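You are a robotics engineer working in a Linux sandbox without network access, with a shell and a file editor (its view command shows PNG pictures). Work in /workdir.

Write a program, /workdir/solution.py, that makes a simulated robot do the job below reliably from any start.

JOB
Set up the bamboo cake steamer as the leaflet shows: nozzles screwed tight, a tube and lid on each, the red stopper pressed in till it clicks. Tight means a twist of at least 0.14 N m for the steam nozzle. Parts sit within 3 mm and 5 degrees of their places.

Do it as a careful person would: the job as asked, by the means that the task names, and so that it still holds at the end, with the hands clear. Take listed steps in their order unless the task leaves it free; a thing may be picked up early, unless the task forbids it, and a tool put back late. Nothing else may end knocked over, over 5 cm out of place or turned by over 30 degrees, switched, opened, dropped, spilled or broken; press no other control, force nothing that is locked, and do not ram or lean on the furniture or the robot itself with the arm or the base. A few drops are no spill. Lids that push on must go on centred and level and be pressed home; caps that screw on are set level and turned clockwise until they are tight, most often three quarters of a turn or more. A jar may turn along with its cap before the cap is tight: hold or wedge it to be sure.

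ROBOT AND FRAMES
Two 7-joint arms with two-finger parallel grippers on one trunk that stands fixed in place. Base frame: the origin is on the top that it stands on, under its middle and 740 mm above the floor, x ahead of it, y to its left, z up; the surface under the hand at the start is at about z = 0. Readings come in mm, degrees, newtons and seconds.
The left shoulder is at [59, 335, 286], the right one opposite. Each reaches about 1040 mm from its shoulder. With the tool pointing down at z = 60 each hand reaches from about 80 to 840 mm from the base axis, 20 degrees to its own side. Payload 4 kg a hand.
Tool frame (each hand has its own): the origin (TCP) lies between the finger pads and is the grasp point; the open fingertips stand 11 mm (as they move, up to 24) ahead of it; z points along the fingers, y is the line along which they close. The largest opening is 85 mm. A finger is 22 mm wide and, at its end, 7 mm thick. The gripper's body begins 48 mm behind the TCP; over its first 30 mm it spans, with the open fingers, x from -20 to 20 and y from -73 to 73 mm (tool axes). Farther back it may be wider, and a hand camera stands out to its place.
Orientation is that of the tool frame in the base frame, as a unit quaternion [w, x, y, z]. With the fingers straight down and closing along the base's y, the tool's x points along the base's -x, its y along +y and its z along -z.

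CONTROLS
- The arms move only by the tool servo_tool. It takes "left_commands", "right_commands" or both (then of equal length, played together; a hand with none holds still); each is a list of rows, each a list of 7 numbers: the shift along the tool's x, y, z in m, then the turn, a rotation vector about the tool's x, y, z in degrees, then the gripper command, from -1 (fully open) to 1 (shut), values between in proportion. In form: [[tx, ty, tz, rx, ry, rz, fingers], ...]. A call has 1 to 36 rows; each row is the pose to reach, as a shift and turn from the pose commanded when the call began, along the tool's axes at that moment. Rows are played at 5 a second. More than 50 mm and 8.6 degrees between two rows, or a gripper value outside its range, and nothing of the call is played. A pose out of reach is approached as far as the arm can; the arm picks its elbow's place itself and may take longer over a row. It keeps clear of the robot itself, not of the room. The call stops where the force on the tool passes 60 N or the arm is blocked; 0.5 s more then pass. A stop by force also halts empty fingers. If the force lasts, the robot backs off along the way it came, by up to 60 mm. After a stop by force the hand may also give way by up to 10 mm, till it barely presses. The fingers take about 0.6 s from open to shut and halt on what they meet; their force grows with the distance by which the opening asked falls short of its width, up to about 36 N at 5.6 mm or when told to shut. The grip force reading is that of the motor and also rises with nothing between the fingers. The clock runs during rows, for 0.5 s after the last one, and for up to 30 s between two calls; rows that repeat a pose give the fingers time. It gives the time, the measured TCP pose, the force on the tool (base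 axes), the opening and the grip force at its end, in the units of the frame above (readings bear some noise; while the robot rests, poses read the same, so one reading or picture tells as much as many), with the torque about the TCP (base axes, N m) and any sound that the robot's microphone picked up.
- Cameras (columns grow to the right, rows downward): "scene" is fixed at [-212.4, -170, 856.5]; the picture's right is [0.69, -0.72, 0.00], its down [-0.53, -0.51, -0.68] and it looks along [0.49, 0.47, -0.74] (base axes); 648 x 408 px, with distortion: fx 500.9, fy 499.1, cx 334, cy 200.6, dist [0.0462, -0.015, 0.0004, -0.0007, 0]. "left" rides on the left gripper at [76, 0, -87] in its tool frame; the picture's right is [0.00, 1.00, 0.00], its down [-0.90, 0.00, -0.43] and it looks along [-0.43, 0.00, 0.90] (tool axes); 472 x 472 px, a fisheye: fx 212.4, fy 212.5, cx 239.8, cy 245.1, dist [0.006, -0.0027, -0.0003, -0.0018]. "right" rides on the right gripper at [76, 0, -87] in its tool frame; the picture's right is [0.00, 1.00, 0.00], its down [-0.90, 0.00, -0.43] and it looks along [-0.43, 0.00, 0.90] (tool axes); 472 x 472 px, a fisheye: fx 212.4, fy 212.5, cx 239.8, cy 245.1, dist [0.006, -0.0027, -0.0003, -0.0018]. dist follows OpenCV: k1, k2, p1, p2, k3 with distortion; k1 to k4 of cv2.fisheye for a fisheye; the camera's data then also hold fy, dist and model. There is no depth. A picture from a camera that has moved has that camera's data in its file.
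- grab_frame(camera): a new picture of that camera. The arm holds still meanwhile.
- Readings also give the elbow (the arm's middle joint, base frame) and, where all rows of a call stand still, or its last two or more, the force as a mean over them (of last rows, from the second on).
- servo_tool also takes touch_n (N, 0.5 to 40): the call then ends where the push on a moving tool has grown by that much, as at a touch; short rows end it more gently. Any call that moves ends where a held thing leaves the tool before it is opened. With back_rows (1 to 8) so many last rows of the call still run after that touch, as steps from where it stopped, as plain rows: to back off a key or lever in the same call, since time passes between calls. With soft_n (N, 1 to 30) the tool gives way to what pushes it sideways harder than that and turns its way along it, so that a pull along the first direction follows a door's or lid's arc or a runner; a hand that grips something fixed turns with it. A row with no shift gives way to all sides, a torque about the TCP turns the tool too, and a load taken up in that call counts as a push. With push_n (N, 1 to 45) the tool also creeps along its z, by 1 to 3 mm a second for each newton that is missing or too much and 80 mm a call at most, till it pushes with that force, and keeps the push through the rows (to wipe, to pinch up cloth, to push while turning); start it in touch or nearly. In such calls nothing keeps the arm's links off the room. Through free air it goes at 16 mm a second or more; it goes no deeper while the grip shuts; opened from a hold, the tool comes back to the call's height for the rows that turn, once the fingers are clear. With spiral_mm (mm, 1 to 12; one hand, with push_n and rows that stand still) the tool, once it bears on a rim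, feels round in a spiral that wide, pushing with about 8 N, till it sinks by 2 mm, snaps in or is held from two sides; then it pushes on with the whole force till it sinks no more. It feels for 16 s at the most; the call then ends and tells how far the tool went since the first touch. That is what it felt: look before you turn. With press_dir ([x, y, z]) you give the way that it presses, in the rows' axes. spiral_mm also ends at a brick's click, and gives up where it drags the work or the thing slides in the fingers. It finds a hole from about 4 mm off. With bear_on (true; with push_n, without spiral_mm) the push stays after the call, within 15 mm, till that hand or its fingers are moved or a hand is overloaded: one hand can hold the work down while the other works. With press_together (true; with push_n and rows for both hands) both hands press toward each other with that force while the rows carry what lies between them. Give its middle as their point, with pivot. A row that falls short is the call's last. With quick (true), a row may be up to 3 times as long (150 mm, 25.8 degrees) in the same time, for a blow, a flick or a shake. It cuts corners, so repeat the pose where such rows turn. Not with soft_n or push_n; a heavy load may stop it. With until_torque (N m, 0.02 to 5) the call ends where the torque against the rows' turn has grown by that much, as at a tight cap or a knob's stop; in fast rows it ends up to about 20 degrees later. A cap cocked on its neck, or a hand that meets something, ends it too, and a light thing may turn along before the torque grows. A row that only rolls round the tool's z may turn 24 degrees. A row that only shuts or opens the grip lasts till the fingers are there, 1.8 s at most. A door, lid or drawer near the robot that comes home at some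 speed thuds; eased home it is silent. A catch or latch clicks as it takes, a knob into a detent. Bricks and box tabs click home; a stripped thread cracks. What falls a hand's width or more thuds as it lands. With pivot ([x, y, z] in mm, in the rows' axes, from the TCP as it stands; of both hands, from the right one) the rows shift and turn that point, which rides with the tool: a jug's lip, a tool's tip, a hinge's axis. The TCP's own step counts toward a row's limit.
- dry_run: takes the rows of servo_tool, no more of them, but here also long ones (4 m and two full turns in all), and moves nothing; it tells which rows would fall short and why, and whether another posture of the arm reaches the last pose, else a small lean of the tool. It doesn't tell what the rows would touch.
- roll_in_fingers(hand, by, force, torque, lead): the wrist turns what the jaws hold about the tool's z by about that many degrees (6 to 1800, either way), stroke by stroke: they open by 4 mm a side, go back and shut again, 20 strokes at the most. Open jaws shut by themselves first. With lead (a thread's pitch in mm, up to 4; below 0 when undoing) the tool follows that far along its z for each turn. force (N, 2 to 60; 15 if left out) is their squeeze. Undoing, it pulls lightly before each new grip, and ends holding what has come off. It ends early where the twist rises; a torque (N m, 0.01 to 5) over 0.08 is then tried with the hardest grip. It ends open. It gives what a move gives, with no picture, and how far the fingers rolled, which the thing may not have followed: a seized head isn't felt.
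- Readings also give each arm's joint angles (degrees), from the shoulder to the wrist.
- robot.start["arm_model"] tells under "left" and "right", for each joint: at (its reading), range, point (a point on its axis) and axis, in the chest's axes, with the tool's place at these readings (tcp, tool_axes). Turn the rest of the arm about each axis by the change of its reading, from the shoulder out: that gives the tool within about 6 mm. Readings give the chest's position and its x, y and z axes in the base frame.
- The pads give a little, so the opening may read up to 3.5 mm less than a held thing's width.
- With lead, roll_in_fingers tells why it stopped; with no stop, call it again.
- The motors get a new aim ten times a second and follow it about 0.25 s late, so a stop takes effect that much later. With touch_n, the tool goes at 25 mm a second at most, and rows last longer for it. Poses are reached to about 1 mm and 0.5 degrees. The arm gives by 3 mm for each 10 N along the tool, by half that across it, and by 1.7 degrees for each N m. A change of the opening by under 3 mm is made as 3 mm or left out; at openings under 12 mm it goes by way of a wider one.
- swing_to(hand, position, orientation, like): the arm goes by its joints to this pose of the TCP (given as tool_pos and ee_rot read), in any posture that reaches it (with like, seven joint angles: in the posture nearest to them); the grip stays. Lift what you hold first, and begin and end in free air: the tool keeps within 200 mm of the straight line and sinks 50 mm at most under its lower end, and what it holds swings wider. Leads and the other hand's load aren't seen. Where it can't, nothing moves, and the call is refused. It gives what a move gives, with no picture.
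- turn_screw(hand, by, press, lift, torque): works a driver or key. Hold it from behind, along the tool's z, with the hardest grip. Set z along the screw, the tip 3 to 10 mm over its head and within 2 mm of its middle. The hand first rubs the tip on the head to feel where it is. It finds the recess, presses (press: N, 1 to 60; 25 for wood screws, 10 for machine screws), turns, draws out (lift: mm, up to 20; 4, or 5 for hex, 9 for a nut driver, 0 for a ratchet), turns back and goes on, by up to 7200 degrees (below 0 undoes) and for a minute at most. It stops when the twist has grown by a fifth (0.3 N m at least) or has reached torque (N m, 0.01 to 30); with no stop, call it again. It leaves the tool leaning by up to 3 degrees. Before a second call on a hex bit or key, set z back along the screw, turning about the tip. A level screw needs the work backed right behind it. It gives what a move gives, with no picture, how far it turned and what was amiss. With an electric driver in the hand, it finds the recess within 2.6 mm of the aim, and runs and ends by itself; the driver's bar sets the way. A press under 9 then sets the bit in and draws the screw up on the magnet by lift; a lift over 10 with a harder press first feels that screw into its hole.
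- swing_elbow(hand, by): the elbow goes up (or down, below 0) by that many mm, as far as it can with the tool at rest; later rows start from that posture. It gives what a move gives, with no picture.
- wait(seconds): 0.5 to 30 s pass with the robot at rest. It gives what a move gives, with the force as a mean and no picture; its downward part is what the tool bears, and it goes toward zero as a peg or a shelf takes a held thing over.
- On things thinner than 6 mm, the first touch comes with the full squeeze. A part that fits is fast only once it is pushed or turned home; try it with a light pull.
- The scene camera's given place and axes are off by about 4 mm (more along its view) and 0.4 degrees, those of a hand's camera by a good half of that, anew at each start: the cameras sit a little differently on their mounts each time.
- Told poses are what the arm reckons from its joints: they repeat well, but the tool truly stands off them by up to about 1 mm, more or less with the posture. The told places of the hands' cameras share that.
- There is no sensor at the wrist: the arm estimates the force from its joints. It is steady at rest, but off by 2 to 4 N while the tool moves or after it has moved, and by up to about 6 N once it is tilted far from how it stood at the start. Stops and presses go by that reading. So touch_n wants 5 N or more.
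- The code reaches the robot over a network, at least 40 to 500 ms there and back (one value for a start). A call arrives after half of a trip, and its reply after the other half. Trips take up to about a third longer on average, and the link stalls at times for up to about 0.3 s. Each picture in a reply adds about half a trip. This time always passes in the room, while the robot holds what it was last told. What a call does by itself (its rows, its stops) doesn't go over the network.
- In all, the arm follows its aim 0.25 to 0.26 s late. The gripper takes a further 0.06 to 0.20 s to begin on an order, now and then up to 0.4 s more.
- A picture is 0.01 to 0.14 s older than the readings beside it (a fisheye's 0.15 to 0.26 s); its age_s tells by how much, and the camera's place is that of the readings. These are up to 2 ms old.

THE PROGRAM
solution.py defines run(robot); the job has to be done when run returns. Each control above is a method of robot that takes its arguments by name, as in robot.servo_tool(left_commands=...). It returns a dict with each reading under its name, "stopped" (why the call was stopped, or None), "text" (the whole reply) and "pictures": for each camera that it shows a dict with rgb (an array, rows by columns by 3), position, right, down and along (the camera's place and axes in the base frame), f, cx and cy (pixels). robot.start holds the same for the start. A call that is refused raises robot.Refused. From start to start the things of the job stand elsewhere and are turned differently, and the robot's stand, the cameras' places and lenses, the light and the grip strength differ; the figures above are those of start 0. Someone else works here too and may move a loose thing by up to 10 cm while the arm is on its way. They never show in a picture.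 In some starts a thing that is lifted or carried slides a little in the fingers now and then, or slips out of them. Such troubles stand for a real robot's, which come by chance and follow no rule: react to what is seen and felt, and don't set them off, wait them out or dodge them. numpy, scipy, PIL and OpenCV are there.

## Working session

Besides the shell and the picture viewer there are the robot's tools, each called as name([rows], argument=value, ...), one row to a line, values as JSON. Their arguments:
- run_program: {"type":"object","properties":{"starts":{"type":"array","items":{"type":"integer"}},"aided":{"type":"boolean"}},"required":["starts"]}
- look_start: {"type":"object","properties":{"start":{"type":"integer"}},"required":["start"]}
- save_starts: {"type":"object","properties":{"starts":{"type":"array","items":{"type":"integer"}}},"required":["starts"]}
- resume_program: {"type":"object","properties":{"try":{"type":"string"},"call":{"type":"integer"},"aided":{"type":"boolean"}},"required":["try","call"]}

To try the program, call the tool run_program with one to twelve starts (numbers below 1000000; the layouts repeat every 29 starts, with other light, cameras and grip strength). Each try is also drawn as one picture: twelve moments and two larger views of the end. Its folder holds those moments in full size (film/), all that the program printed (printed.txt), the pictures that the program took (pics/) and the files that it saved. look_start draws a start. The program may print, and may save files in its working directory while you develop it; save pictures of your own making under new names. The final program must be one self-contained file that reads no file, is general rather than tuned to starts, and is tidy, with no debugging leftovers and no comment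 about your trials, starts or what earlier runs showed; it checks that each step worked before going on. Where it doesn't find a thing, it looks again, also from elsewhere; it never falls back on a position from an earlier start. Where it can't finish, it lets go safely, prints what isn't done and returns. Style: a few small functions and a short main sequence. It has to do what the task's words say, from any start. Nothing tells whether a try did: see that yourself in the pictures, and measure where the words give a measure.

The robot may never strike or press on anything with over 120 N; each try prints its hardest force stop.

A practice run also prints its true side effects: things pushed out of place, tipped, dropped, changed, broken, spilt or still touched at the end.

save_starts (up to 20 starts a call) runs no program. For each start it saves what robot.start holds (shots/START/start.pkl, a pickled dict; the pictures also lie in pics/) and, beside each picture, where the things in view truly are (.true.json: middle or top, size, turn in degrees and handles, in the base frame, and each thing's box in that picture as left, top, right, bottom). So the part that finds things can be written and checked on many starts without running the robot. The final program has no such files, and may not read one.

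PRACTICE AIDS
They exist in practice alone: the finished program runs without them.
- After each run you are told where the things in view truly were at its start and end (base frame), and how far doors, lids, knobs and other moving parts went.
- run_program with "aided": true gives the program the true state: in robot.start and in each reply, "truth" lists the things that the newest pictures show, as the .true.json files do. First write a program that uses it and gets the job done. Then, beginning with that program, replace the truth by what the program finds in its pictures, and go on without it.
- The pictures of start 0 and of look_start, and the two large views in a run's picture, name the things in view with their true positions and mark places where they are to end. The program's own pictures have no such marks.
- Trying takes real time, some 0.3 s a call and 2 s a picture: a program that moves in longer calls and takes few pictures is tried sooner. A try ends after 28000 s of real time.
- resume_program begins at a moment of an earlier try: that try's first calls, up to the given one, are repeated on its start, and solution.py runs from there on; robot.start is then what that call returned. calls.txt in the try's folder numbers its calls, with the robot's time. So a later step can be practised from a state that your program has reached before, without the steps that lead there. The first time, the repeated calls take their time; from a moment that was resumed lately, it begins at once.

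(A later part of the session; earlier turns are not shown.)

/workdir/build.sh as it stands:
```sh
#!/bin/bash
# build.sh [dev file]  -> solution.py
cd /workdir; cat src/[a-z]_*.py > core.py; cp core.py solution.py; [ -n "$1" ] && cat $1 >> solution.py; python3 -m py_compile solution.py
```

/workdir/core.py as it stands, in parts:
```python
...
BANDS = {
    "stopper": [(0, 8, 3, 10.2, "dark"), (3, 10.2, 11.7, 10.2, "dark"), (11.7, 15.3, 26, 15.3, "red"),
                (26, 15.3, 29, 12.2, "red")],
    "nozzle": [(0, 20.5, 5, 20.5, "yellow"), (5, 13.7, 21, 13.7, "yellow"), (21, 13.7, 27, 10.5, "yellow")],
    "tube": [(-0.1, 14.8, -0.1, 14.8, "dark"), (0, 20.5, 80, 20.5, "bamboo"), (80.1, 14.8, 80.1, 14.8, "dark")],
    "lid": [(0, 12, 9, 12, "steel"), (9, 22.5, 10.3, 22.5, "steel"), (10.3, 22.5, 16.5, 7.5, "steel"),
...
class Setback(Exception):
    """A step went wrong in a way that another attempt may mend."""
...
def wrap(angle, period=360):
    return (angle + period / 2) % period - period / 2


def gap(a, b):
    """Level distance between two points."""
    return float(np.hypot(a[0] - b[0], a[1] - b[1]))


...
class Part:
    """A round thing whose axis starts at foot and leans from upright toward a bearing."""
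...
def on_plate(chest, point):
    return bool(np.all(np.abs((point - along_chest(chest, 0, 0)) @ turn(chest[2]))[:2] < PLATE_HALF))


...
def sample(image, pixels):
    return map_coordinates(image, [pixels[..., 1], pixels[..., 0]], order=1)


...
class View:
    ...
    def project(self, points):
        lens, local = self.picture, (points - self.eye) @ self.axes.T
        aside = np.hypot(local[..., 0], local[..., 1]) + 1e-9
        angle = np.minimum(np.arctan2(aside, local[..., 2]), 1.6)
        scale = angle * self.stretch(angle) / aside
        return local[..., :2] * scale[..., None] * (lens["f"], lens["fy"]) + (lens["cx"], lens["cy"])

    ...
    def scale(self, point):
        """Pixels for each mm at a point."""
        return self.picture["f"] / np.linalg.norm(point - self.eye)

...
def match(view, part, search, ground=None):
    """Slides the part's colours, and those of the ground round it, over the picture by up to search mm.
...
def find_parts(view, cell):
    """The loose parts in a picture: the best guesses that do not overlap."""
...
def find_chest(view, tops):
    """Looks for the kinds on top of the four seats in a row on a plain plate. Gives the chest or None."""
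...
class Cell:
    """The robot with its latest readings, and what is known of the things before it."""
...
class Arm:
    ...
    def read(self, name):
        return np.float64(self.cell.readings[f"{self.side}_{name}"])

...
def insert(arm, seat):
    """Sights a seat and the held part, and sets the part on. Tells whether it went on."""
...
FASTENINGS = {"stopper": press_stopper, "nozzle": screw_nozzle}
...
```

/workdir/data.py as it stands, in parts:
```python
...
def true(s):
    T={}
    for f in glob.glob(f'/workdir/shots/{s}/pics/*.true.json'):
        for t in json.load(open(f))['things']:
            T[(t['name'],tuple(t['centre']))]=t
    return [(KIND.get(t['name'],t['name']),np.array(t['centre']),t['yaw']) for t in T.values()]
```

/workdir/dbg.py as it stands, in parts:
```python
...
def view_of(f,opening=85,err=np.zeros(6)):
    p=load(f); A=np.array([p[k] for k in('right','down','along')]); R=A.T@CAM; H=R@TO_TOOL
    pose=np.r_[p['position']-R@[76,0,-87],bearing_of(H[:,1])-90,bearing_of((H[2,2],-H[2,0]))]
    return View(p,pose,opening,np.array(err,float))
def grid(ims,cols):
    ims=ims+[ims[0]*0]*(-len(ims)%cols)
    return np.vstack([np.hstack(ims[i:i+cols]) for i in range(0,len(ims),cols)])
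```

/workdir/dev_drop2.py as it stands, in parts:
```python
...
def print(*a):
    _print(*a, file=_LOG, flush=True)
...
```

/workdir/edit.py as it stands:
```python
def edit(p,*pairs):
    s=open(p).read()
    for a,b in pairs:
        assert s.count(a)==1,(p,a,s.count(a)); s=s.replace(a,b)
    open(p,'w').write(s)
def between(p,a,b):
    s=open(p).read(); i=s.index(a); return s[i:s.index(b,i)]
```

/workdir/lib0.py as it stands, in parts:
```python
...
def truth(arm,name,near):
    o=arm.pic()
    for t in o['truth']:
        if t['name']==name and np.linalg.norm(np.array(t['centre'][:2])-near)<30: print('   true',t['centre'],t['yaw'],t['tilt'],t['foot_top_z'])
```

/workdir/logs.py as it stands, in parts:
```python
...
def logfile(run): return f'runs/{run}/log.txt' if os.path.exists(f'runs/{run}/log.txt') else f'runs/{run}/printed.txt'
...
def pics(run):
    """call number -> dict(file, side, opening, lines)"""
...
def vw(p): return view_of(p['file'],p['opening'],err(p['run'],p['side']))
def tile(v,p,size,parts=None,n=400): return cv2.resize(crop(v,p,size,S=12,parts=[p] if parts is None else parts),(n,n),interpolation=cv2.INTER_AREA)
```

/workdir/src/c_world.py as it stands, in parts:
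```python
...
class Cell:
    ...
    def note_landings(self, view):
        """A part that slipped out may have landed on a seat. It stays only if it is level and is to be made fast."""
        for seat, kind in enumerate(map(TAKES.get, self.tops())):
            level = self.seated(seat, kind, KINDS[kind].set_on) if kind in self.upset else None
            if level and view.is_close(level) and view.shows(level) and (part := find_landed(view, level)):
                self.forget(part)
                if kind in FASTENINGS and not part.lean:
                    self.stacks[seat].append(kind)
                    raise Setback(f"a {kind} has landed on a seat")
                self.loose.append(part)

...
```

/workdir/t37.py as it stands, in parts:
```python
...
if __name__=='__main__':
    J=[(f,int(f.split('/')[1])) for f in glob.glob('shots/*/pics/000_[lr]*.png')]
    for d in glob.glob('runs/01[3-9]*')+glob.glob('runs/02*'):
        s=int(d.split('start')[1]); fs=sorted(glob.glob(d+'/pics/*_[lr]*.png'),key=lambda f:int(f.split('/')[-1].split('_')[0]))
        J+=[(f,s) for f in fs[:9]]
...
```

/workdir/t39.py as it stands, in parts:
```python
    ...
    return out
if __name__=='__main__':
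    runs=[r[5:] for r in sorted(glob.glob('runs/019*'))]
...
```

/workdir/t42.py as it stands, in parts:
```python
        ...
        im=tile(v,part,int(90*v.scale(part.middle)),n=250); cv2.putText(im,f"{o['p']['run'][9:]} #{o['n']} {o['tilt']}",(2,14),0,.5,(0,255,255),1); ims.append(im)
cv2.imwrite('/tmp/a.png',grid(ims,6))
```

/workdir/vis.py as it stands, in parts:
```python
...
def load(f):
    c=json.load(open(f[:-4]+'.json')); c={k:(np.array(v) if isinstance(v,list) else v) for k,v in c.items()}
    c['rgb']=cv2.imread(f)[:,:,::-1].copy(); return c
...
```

View /workdir/runs/025_start208/film.png

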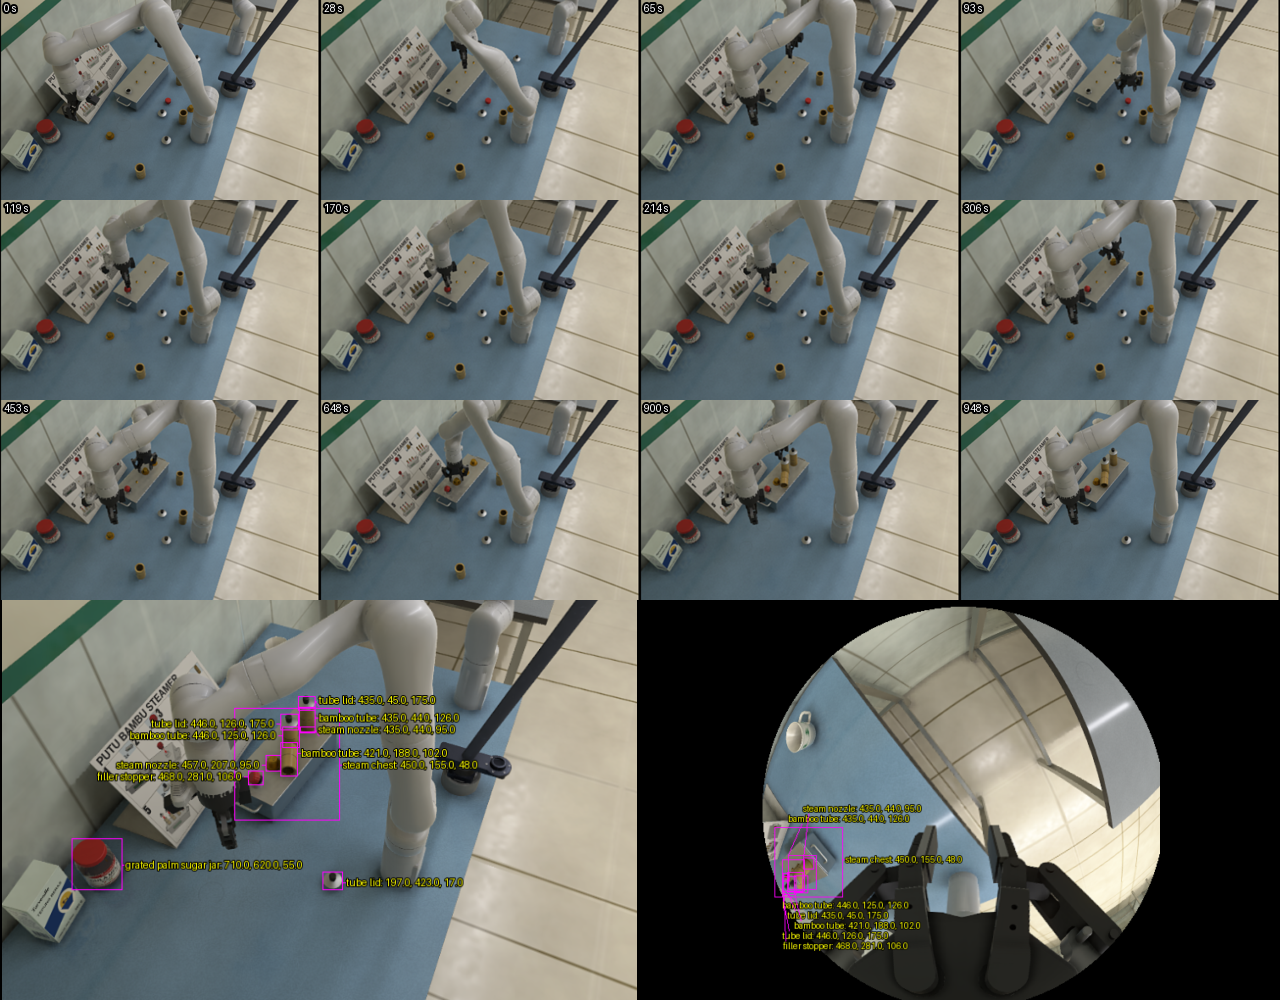

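```bash
cd /workdir && ./build.sh && cat > t45.py <<'E'
from logs import *
import pickle
N={'bamboo tube':'tube','tube lid':'lid','steam nozzle':'nozzle','filler stopper':'stopper'}
out=[]
for run in [r[5:] for r in sorted(glob.glob('runs/01[468]*')+glob.glob('runs/02[035]*'))]:
    try: T={n:t for n,t in map(json.loads,open(f'runs/{run}/truth.txt'))}; P=pics(run)
    except Exception: continue
    m=re.findall(r'calibrate: .* chest \[(.*?)\]',open(logfile(run)).read())
    if not m: continue
    chest=np.array(m[-1].split(),float); stacks=[['neck'],['stud'],['stud'],['stud']]; cnt={}
    for line in open(logfile(run)):
        if m:=re.match(r'== (\w+) seat (\d)',line): cur=(m[1],int(m[2]))
        elif ('insert: True' in line or 'has landed on' in line) and cur[0] not in stacks[cur[1]]: stacks[cur[1]].append(cur[0])
        elif (m:=re.match(r'\s+#(\d+) pic',line)) and int(m[1]) in P:
            n=int(m[1])
            for t in T.get(n) or []:
                if t['name'] in N and 88<t['centre'][2]<110 and t['tilt']>58 and on_plate(chest,np.array(t['centre'])) and P[n]['opening']>50:
                    v=vw(P[n]); c=np.array(t['centre']); key=(N[t['name']],round(c[0]/10),round(c[1]/10))
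                    if np.linalg.norm(c-v.eye)<400 and sample(v.clear,v.project(c[None]))[0]>.9 and cnt.get(key,0)<6:
                        cnt[key]=cnt.get(key,0)+1
                        out.append(dict(p=P[n],n=n,kind=N[t['name']],chest=chest,centre=c,tilt=t['tilt'],stacks=[list(s) for s in stacks]))
pickle.dump(out,open('plate.pkl','wb'))
E
python t45.py; cat > t46.py <<'E'
from logs import *
import pickle,sys
ims=[]
for o in pickle.load(open('plate.pkl','rb')):
    if o['kind'] not in sys.argv[1:]: continue
    cell=Cell.__new__(Cell); cell.chest,cell.stacks,cell.upset=o['chest'],o['stacks'],{o['kind']}
    v=vw(o['p']); parts=[p for p in find_parts(v,cell) if p.foot[2]>60]; near=[p for p in parts if gap(p.middle,o['centre'])<35]
    txt=f"{o['p']['run'][1:3]}_{o['p']['run'][9:]} #{o['n']} {o['tilt']}"
    print(txt,o['kind'],round(np.linalg.norm(o['centre']-v.eye)),[(p.kind,p.lean,round(gap(p.middle,o['centre']),1)) for p in parts])
    ref=Part(o['kind'],o['centre']-[0,0,BANDS[o['kind']][-1][2]/2])
    im=tile(v,ref,int(170*v.scale(ref.middle)),parts=parts,n=250); cv2.putText(im,txt,(2,14),0,.5,(0,255,255),1); ims.append(im)
cv2.imwrite('/tmp/a.png',grid(ims[:36],6))
E
python t46.py tube lid
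```

```text
14_50 #379 123 lid 255 [('lid', 123.0, 5.2)]
14_50 #383 123 lid 234 []
14_50 #387 123 lid 194 []
14_50 #392 123 lid 256 []
14_50 #396 123 lid 299 []
14_50 #410 123 lid 321 []
25_208 #314 90 tube 281 []
25_208 #317 90 tube 298 [('tube', 90.0, 0.6)]
25_208 #334 90 tube 249 []
25_208 #337 90 tube 313 []
25_208 #340 90 tube 398 []
25_208 #343 90 tube 351 []
25_302 #243 90 tube 278 []
25_302 #246 90 tube 315 [('tube', 90.0, 1.3)]
25_302 #293 90 tube 250 []
25_302 #297 90 tube 302 [('tube', 90.0, 0.4)]
25_302 #300 90 tube 353 []
25_302 #303 90 tube 299 [('tube', 90.0, 28.0)]
```

View /tmp/a.png

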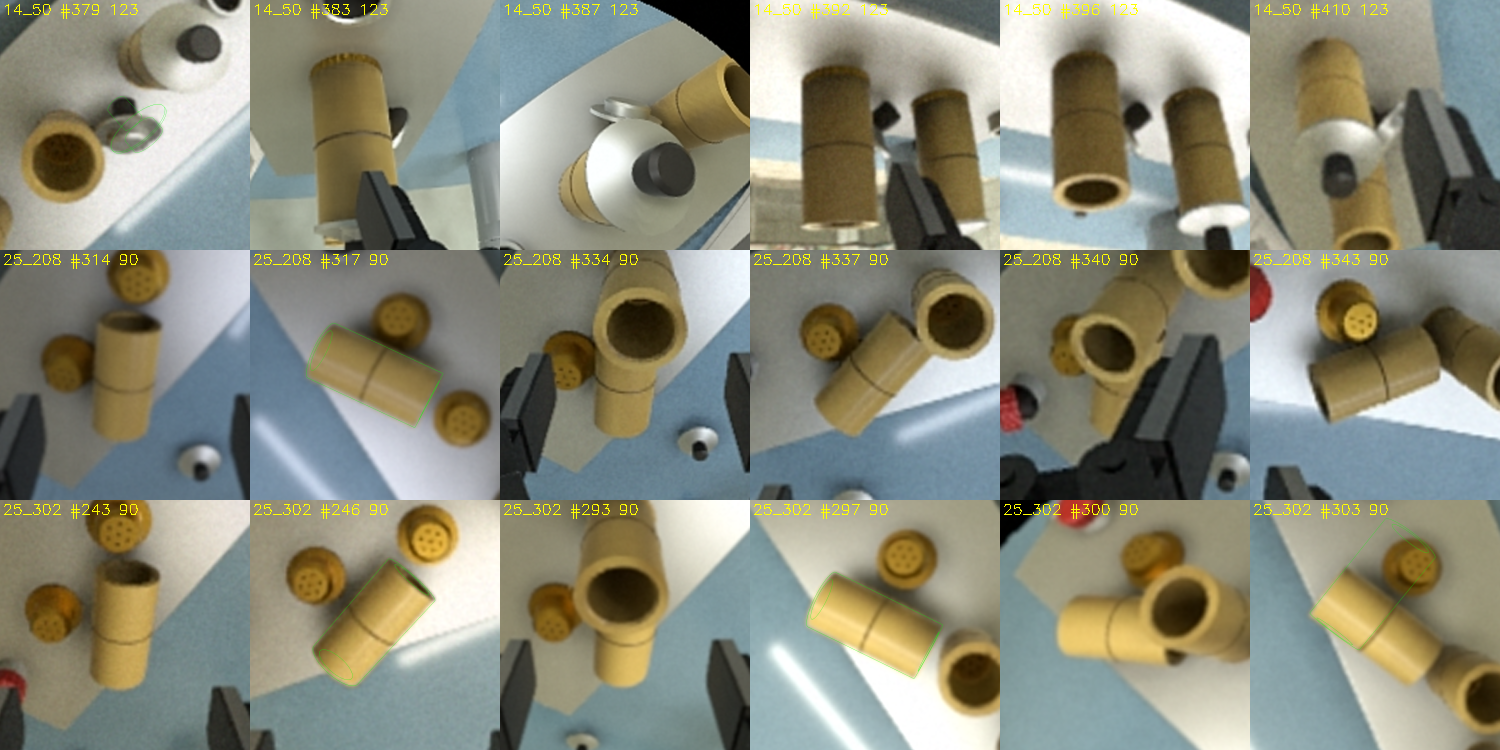

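```bash
cd /workdir && cat > /tmp/e.py <<'E'
import sys; sys.path.insert(0,'/workdir')
from edit import *
edit('src/c_world.py',
('''"""A part that slipped out may have landed on a seat. It stays only if it is level and is to be made fast."""''',
 '''"""A part that slipped out may have landed on a seat. A level nozzle stays there; all else is set on anew."""'''),
('''if kind in FASTENINGS and not part.lean:''','''if kind == "nozzle" and not part.lean:'''),
('''raise Setback(f"a {kind} has landed on a seat")''','''raise Setback("a nozzle has landed on a stud")'''))
E
python /tmp/e.py && ./build.sh; cat t_det.py
```

```text
from core import *; from data import *; import time,sys
class R:
    Refused=KeyError
    def __init__(s,st): s.start=st
miss=fp=0; errs=[]
for s in range(29):
    st=start(s); T=true(s); seen=set(); ch=[t for t in T if t[0]=='chest'][0]; line=''; cell=Cell(R(st))
    for arm in cell.arms:
        t0=time.time(); v=arm.view(st['pictures'][arm.side]); c=find_chest(v,['neck']+['stud']*3); t1=time.time()
        line+=f' |{arm.side[0]} '+(f'{gap(c,ch[1]):.0f},{wrap(c[2]-ch[2]):.0f}' if c is not None else 'none')
        cell.chest=np.r_[ch[1][:2],ch[2]]; P=find_parts(v,cell); line+=f' t={t1-t0:.1f},{time.time()-t1:.1f}'
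        for p in P:
            m=[(gap(p.middle,t[1]),i) for i,t in enumerate(T) if t[0]==p.kind]; d,i=min(m)
            if d<20 and p.lean==0: seen.add(i); errs.append(d)
            else: fp+=1; line+=f' FP({p.kind},{p.middle.round()},{p.lean},d={d:.0f})'
    ms=[(t[0],*t[1][:2].astype(int).tolist()) for i,t in enumerate(T) if t[0] in KINDS and i not in seen]; miss+=len(ms)
    print(s,line) if 'FP' in line else 0
print(miss,fp,np.percentile(errs,[50,90,100]))
```

save_starts(starts=[1020,1021,1022,1023,1024,1025,1026,1027,1028,1029,1030,1031,1032,1033,1034,1035,1036,1037,1038,1039])

```text
shots/1020: start.pkl, pics/000_scene.true.json, pics/000_right.true.json, pics/000_left.true.json
shots/1021: start.pkl, pics/000_scene.true.json, pics/000_right.true.json, pics/000_left.true.json
shots/1022: start.pkl, pics/000_scene.true.json, pics/000_right.true.json, pics/000_left.true.json
shots/1023: start.pkl, pics/000_scene.true.json, pics/000_right.true.json, pics/000_left.true.json
shots/1024: start.pkl, pics/000_scene.true.json, pics/000_right.true.json, pics/000_left.true.json
shots/1025: start.pkl, pics/000_scene.true.json, pics/000_right.true.json, pics/000_left.true.json
shots/1026: start.pkl, pics/000_scene.true.json, pics/000_right.true.json, pics/000_left.true.json
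shots/1027: start.pkl, pics/000_scene.true.json, pics/000_right.true.json, pics/000_left.true.json
shots/1028: start.pkl, pics/000_scene.true.json, pics/000_right.true.json, pics/000_left.true.json
shots/1029: start.pkl, pics/000_scene.true.json, pics/000_right.true.json, pics/000_left.true.json
shots/1030: start.pkl, pics/000_scene.true.json, pics/000_right.true.json, pics/000_left.true.json
shots/1031: start.pkl, pics/000_scene.true.json, pics/000_right.true.json, pics/000_left.true.json
shots/1032: start.pkl, pics/000_scene.true.json, pics/000_right.true.json, pics/000_left.true.json
shots/1033: start.pkl, pics/000_scene.true.json, pics/000_right.true.json, pics/000_left.true.json
shots/1034: start.pkl, pics/000_scene.true.json, pics/000_right.true.json, pics/000_left.true.json
shots/1035: start.pkl, pics/000_scene.true.json, pics/000_right.true.json, pics/000_left.true.json
shots/1036: start.pkl, pics/000_scene.true.json, pics/000_right.true.json, pics/000_left.true.json
shots/1037: start.pkl, pics/000_scene.true.json, pics/000_right.true.json, pics/000_left.true.json
shots/1038: start.pkl, pics/000_scene.true.json, pics/000_right.true.json, pics/000_left.true.json
shots/1039: start.pkl, pics/000_scene.true.json, pics/000_right.true.json, pics/000_left.true.json
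```

save_starts(starts=[1040,1041,1042,1043,1044,1045,1046,1047,1048,1049,1050,1051,1052,1053,1054,1055,1056,1057,1058,1059])

```text
shots/1040: start.pkl, pics/000_scene.true.json, pics/000_right.true.json, pics/000_left.true.json
shots/1041: start.pkl, pics/000_scene.true.json, pics/000_right.true.json, pics/000_left.true.json
shots/1042: start.pkl, pics/000_scene.true.json, pics/000_right.true.json, pics/000_left.true.json
shots/1043: start.pkl, pics/000_scene.true.json, pics/000_right.true.json, pics/000_left.true.json
shots/1044: start.pkl, pics/000_scene.true.json, pics/000_right.true.json, pics/000_left.true.json
shots/1045: start.pkl, pics/000_scene.true.json, pics/000_right.true.json, pics/000_left.true.json
shots/1046: start.pkl, pics/000_scene.true.json, pics/000_right.true.json, pics/000_left.true.json
shots/1047: start.pkl, pics/000_scene.true.json, pics/000_right.true.json, pics/000_left.true.json
shots/1048: start.pkl, pics/000_scene.true.json, pics/000_right.true.json, pics/000_left.true.json
shots/1049: start.pkl, pics/000_scene.true.json, pics/000_right.true.json, pics/000_left.true.json
shots/1050: start.pkl, pics/000_scene.true.json, pics/000_right.true.json, pics/000_left.true.json
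shots/1051: start.pkl, pics/000_scene.true.json, pics/000_right.true.json, pics/000_left.true.json
shots/1052: start.pkl, pics/000_scene.true.json, pics/000_right.true.json, pics/000_left.true.json
shots/1053: start.pkl, pics/000_scene.true.json, pics/000_right.true.json, pics/000_left.true.json
shots/1054: start.pkl, pics/000_scene.true.json, pics/000_right.true.json, pics/000_left.true.json
shots/1055: start.pkl, pics/000_scene.true.json, pics/000_right.true.json, pics/000_left.true.json
shots/1056: start.pkl, pics/000_scene.true.json, pics/000_right.true.json, pics/000_left.true.json
shots/1057: start.pkl, pics/000_scene.true.json, pics/000_right.true.json, pics/000_left.true.json
shots/1058: start.pkl, pics/000_scene.true.json, pics/000_right.true.json, pics/000_left.true.json
shots/1059: start.pkl, pics/000_scene.true.json, pics/000_right.true.json, pics/000_left.true.json
```

save_starts(starts=[1060,1061,1062,1063,1064,1065,1066,1067,1068,1069,1070,1071,1072,1073,1074,1075,1076,1077,1078,1079])

```text
shots/1060: start.pkl, pics/000_scene.true.json, pics/000_right.true.json, pics/000_left.true.json
shots/1061: start.pkl, pics/000_scene.true.json, pics/000_right.true.json, pics/000_left.true.json
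shots/1062: start.pkl, pics/000_scene.true.json, pics/000_right.true.json, pics/000_left.true.json
shots/1063: start.pkl, pics/000_scene.true.json, pics/000_right.true.json, pics/000_left.true.json
shots/1064: start.pkl, pics/000_scene.true.json, pics/000_right.true.json, pics/000_left.true.json
shots/1065: start.pkl, pics/000_scene.true.json, pics/000_right.true.json, pics/000_left.true.json
shots/1066: start.pkl, pics/000_scene.true.json, pics/000_right.true.json, pics/000_left.true.json
shots/1067: start.pkl, pics/000_scene.true.json, pics/000_right.true.json, pics/000_left.true.json
shots/1068: start.pkl, pics/000_scene.true.json, pics/000_right.true.json, pics/000_left.true.json
shots/1069: start.pkl, pics/000_scene.true.json, pics/000_right.true.json, pics/000_left.true.json
shots/1070: start.pkl, pics/000_scene.true.json, pics/000_right.true.json, pics/000_left.true.json
shots/1071: start.pkl, pics/000_scene.true.json, pics/000_right.true.json, pics/000_left.true.json
shots/1072: start.pkl, pics/000_scene.true.json, pics/000_right.true.json, pics/000_left.true.json
shots/1073: start.pkl, pics/000_scene.true.json, pics/000_right.true.json, pics/000_left.true.json
shots/1074: start.pkl, pics/000_scene.true.json, pics/000_right.true.json, pics/000_left.true.json
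shots/1075: start.pkl, pics/000_scene.true.json, pics/000_right.true.json, pics/000_left.true.json
shots/1076: start.pkl, pics/000_scene.true.json, pics/000_right.true.json, pics/000_left.true.json
shots/1077: start.pkl, pics/000_scene.true.json, pics/000_right.true.json, pics/000_left.true.json
shots/1078: start.pkl, pics/000_scene.true.json, pics/000_right.true.json, pics/000_left.true.json
shots/1079: start.pkl, pics/000_scene.true.json, pics/000_right.true.json, pics/000_left.true.json
```

save_starts(starts=[1080,1081,1082,1083,1084,1085,1086,1087,1088,1089,1090,1091,1092,1093,1094,1095,1096,1097,1098,1099])

```text
shots/1080: start.pkl, pics/000_scene.true.json, pics/000_right.true.json, pics/000_left.true.json
shots/1081: start.pkl, pics/000_scene.true.json, pics/000_right.true.json, pics/000_left.true.json
shots/1082: start.pkl, pics/000_scene.true.json, pics/000_right.true.json, pics/000_left.true.json
shots/1083: start.pkl, pics/000_scene.true.json, pics/000_right.true.json, pics/000_left.true.json
shots/1084: start.pkl, pics/000_scene.true.json, pics/000_right.true.json, pics/000_left.true.json
shots/1085: start.pkl, pics/000_scene.true.json, pics/000_right.true.json, pics/000_left.true.json
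shots/1086: start.pkl, pics/000_scene.true.json, pics/000_right.true.json, pics/000_left.true.json
shots/1087: start.pkl, pics/000_scene.true.json, pics/000_right.true.json, pics/000_left.true.json
shots/1088: start.pkl, pics/000_scene.true.json, pics/000_right.true.json, pics/000_left.true.json
shots/1089: start.pkl, pics/000_scene.true.json, pics/000_right.true.json, pics/000_left.true.json
shots/1090: start.pkl, pics/000_scene.true.json, pics/000_right.true.json, pics/000_left.true.json
shots/1091: start.pkl, pics/000_scene.true.json, pics/000_right.true.json, pics/000_left.true.json
shots/1092: start.pkl, pics/000_scene.true.json, pics/000_right.true.json, pics/000_left.true.json
shots/1093: start.pkl, pics/000_scene.true.json, pics/000_right.true.json, pics/000_left.true.json
shots/1094: start.pkl, pics/000_scene.true.json, pics/000_right.true.json, pics/000_left.true.json
shots/1095: start.pkl, pics/000_scene.true.json, pics/000_right.true.json, pics/000_left.true.json
shots/1096: start.pkl, pics/000_scene.true.json, pics/000_right.true.json, pics/000_left.true.json
shots/1097: start.pkl, pics/000_scene.true.json, pics/000_right.true.json, pics/000_left.true.json
shots/1098: start.pkl, pics/000_scene.true.json, pics/000_right.true.json, pics/000_left.true.json
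shots/1099: start.pkl, pics/000_scene.true.json, pics/000_right.true.json, pics/000_left.true.json
```

```bash
cd /workdir && cat > t47.py <<'E'
from logs import *
import pickle,sys
from multiprocessing import Pool
def job(a):
    f,s=a; v=view_of(f); T=true(s%29); ch=next(np.r_[c[:2],y] for k,c,y in T if k=='chest'); out=[]
    c=find_chest(v,['neck']+['stud']*3)
    if c is not None and (gap(c,ch)>15 or abs(wrap(c[2]-ch[2]))>6): out.append(('CHEST',f,c.round()))
    cell=Cell.__new__(Cell); cell.chest,cell.stacks,cell.upset=ch,[['neck'],['stud'],['stud'],['stud']],set()
    n=0
    for p in find_parts(v,cell):
        d=min((gap(p.middle,t[1]) for t in T if t[0]==p.kind),default=999); n+=1
        if d>20:
            k=min(T,key=lambda t:gap(t[1],p.middle)); out.append((p.kind,f,p.middle.round(),k[0],round(gap(k[1],p.middle))))
    return out,n,c is not None
if __name__=='__main__':
    J=[(f,int(f.split('/')[1])) for f in glob.glob('shots/*/pics/000_[lr]*.png')]
    for d in glob.glob('runs/01[3579]*')+glob.glob('runs/02[135]*'):
        s=int(d.split('start')[1]); fs=sorted(glob.glob(d+'/pics/*_[lr]*.png'),key=lambda f:int(f.split('/')[-1].split('_')[0]))
        J+=[(f,s) for f in fs[:8]]
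    with Pool(2) as p: R=p.map(job,J)
    print(len(R),sum(r[1] for r in R),sum(r[2] for r in R))
    F=sum((r[0] for r in R),[]); pickle.dump(F,open('fp.pkl','wb')); print(len(F))
    for x in F[:45]: print(x[0],x[1].replace('runs/','').replace('/pics/',' ')[:-4],*x[2:])
E
time python t47.py
```

```text
866 4878 629
5
nozzle shots/1019 000_right [326. 423.  14.] tube 5
nozzle 019_start143 027_left [439. 281.  14.] tube 7
nozzle 025_start303 000_right [ 188. -319.   14.] tube 2
nozzle 023_start155 037_right [437. 243.  14.] tube 3
nozzle 023_start303 000_right [ 188. -319.   14.] tube 2
real	4m23.056s
user	8m27.666s
sys	0m5.544s
```

```bash
cd /workdir && ./build.sh && grep -c "_print\|DROP" solution.py; awk 'length>120' solution.py; rm -rf src_v8; cp -r src src_v8; cp solution.py solution_v8.py
```

```text
0
```

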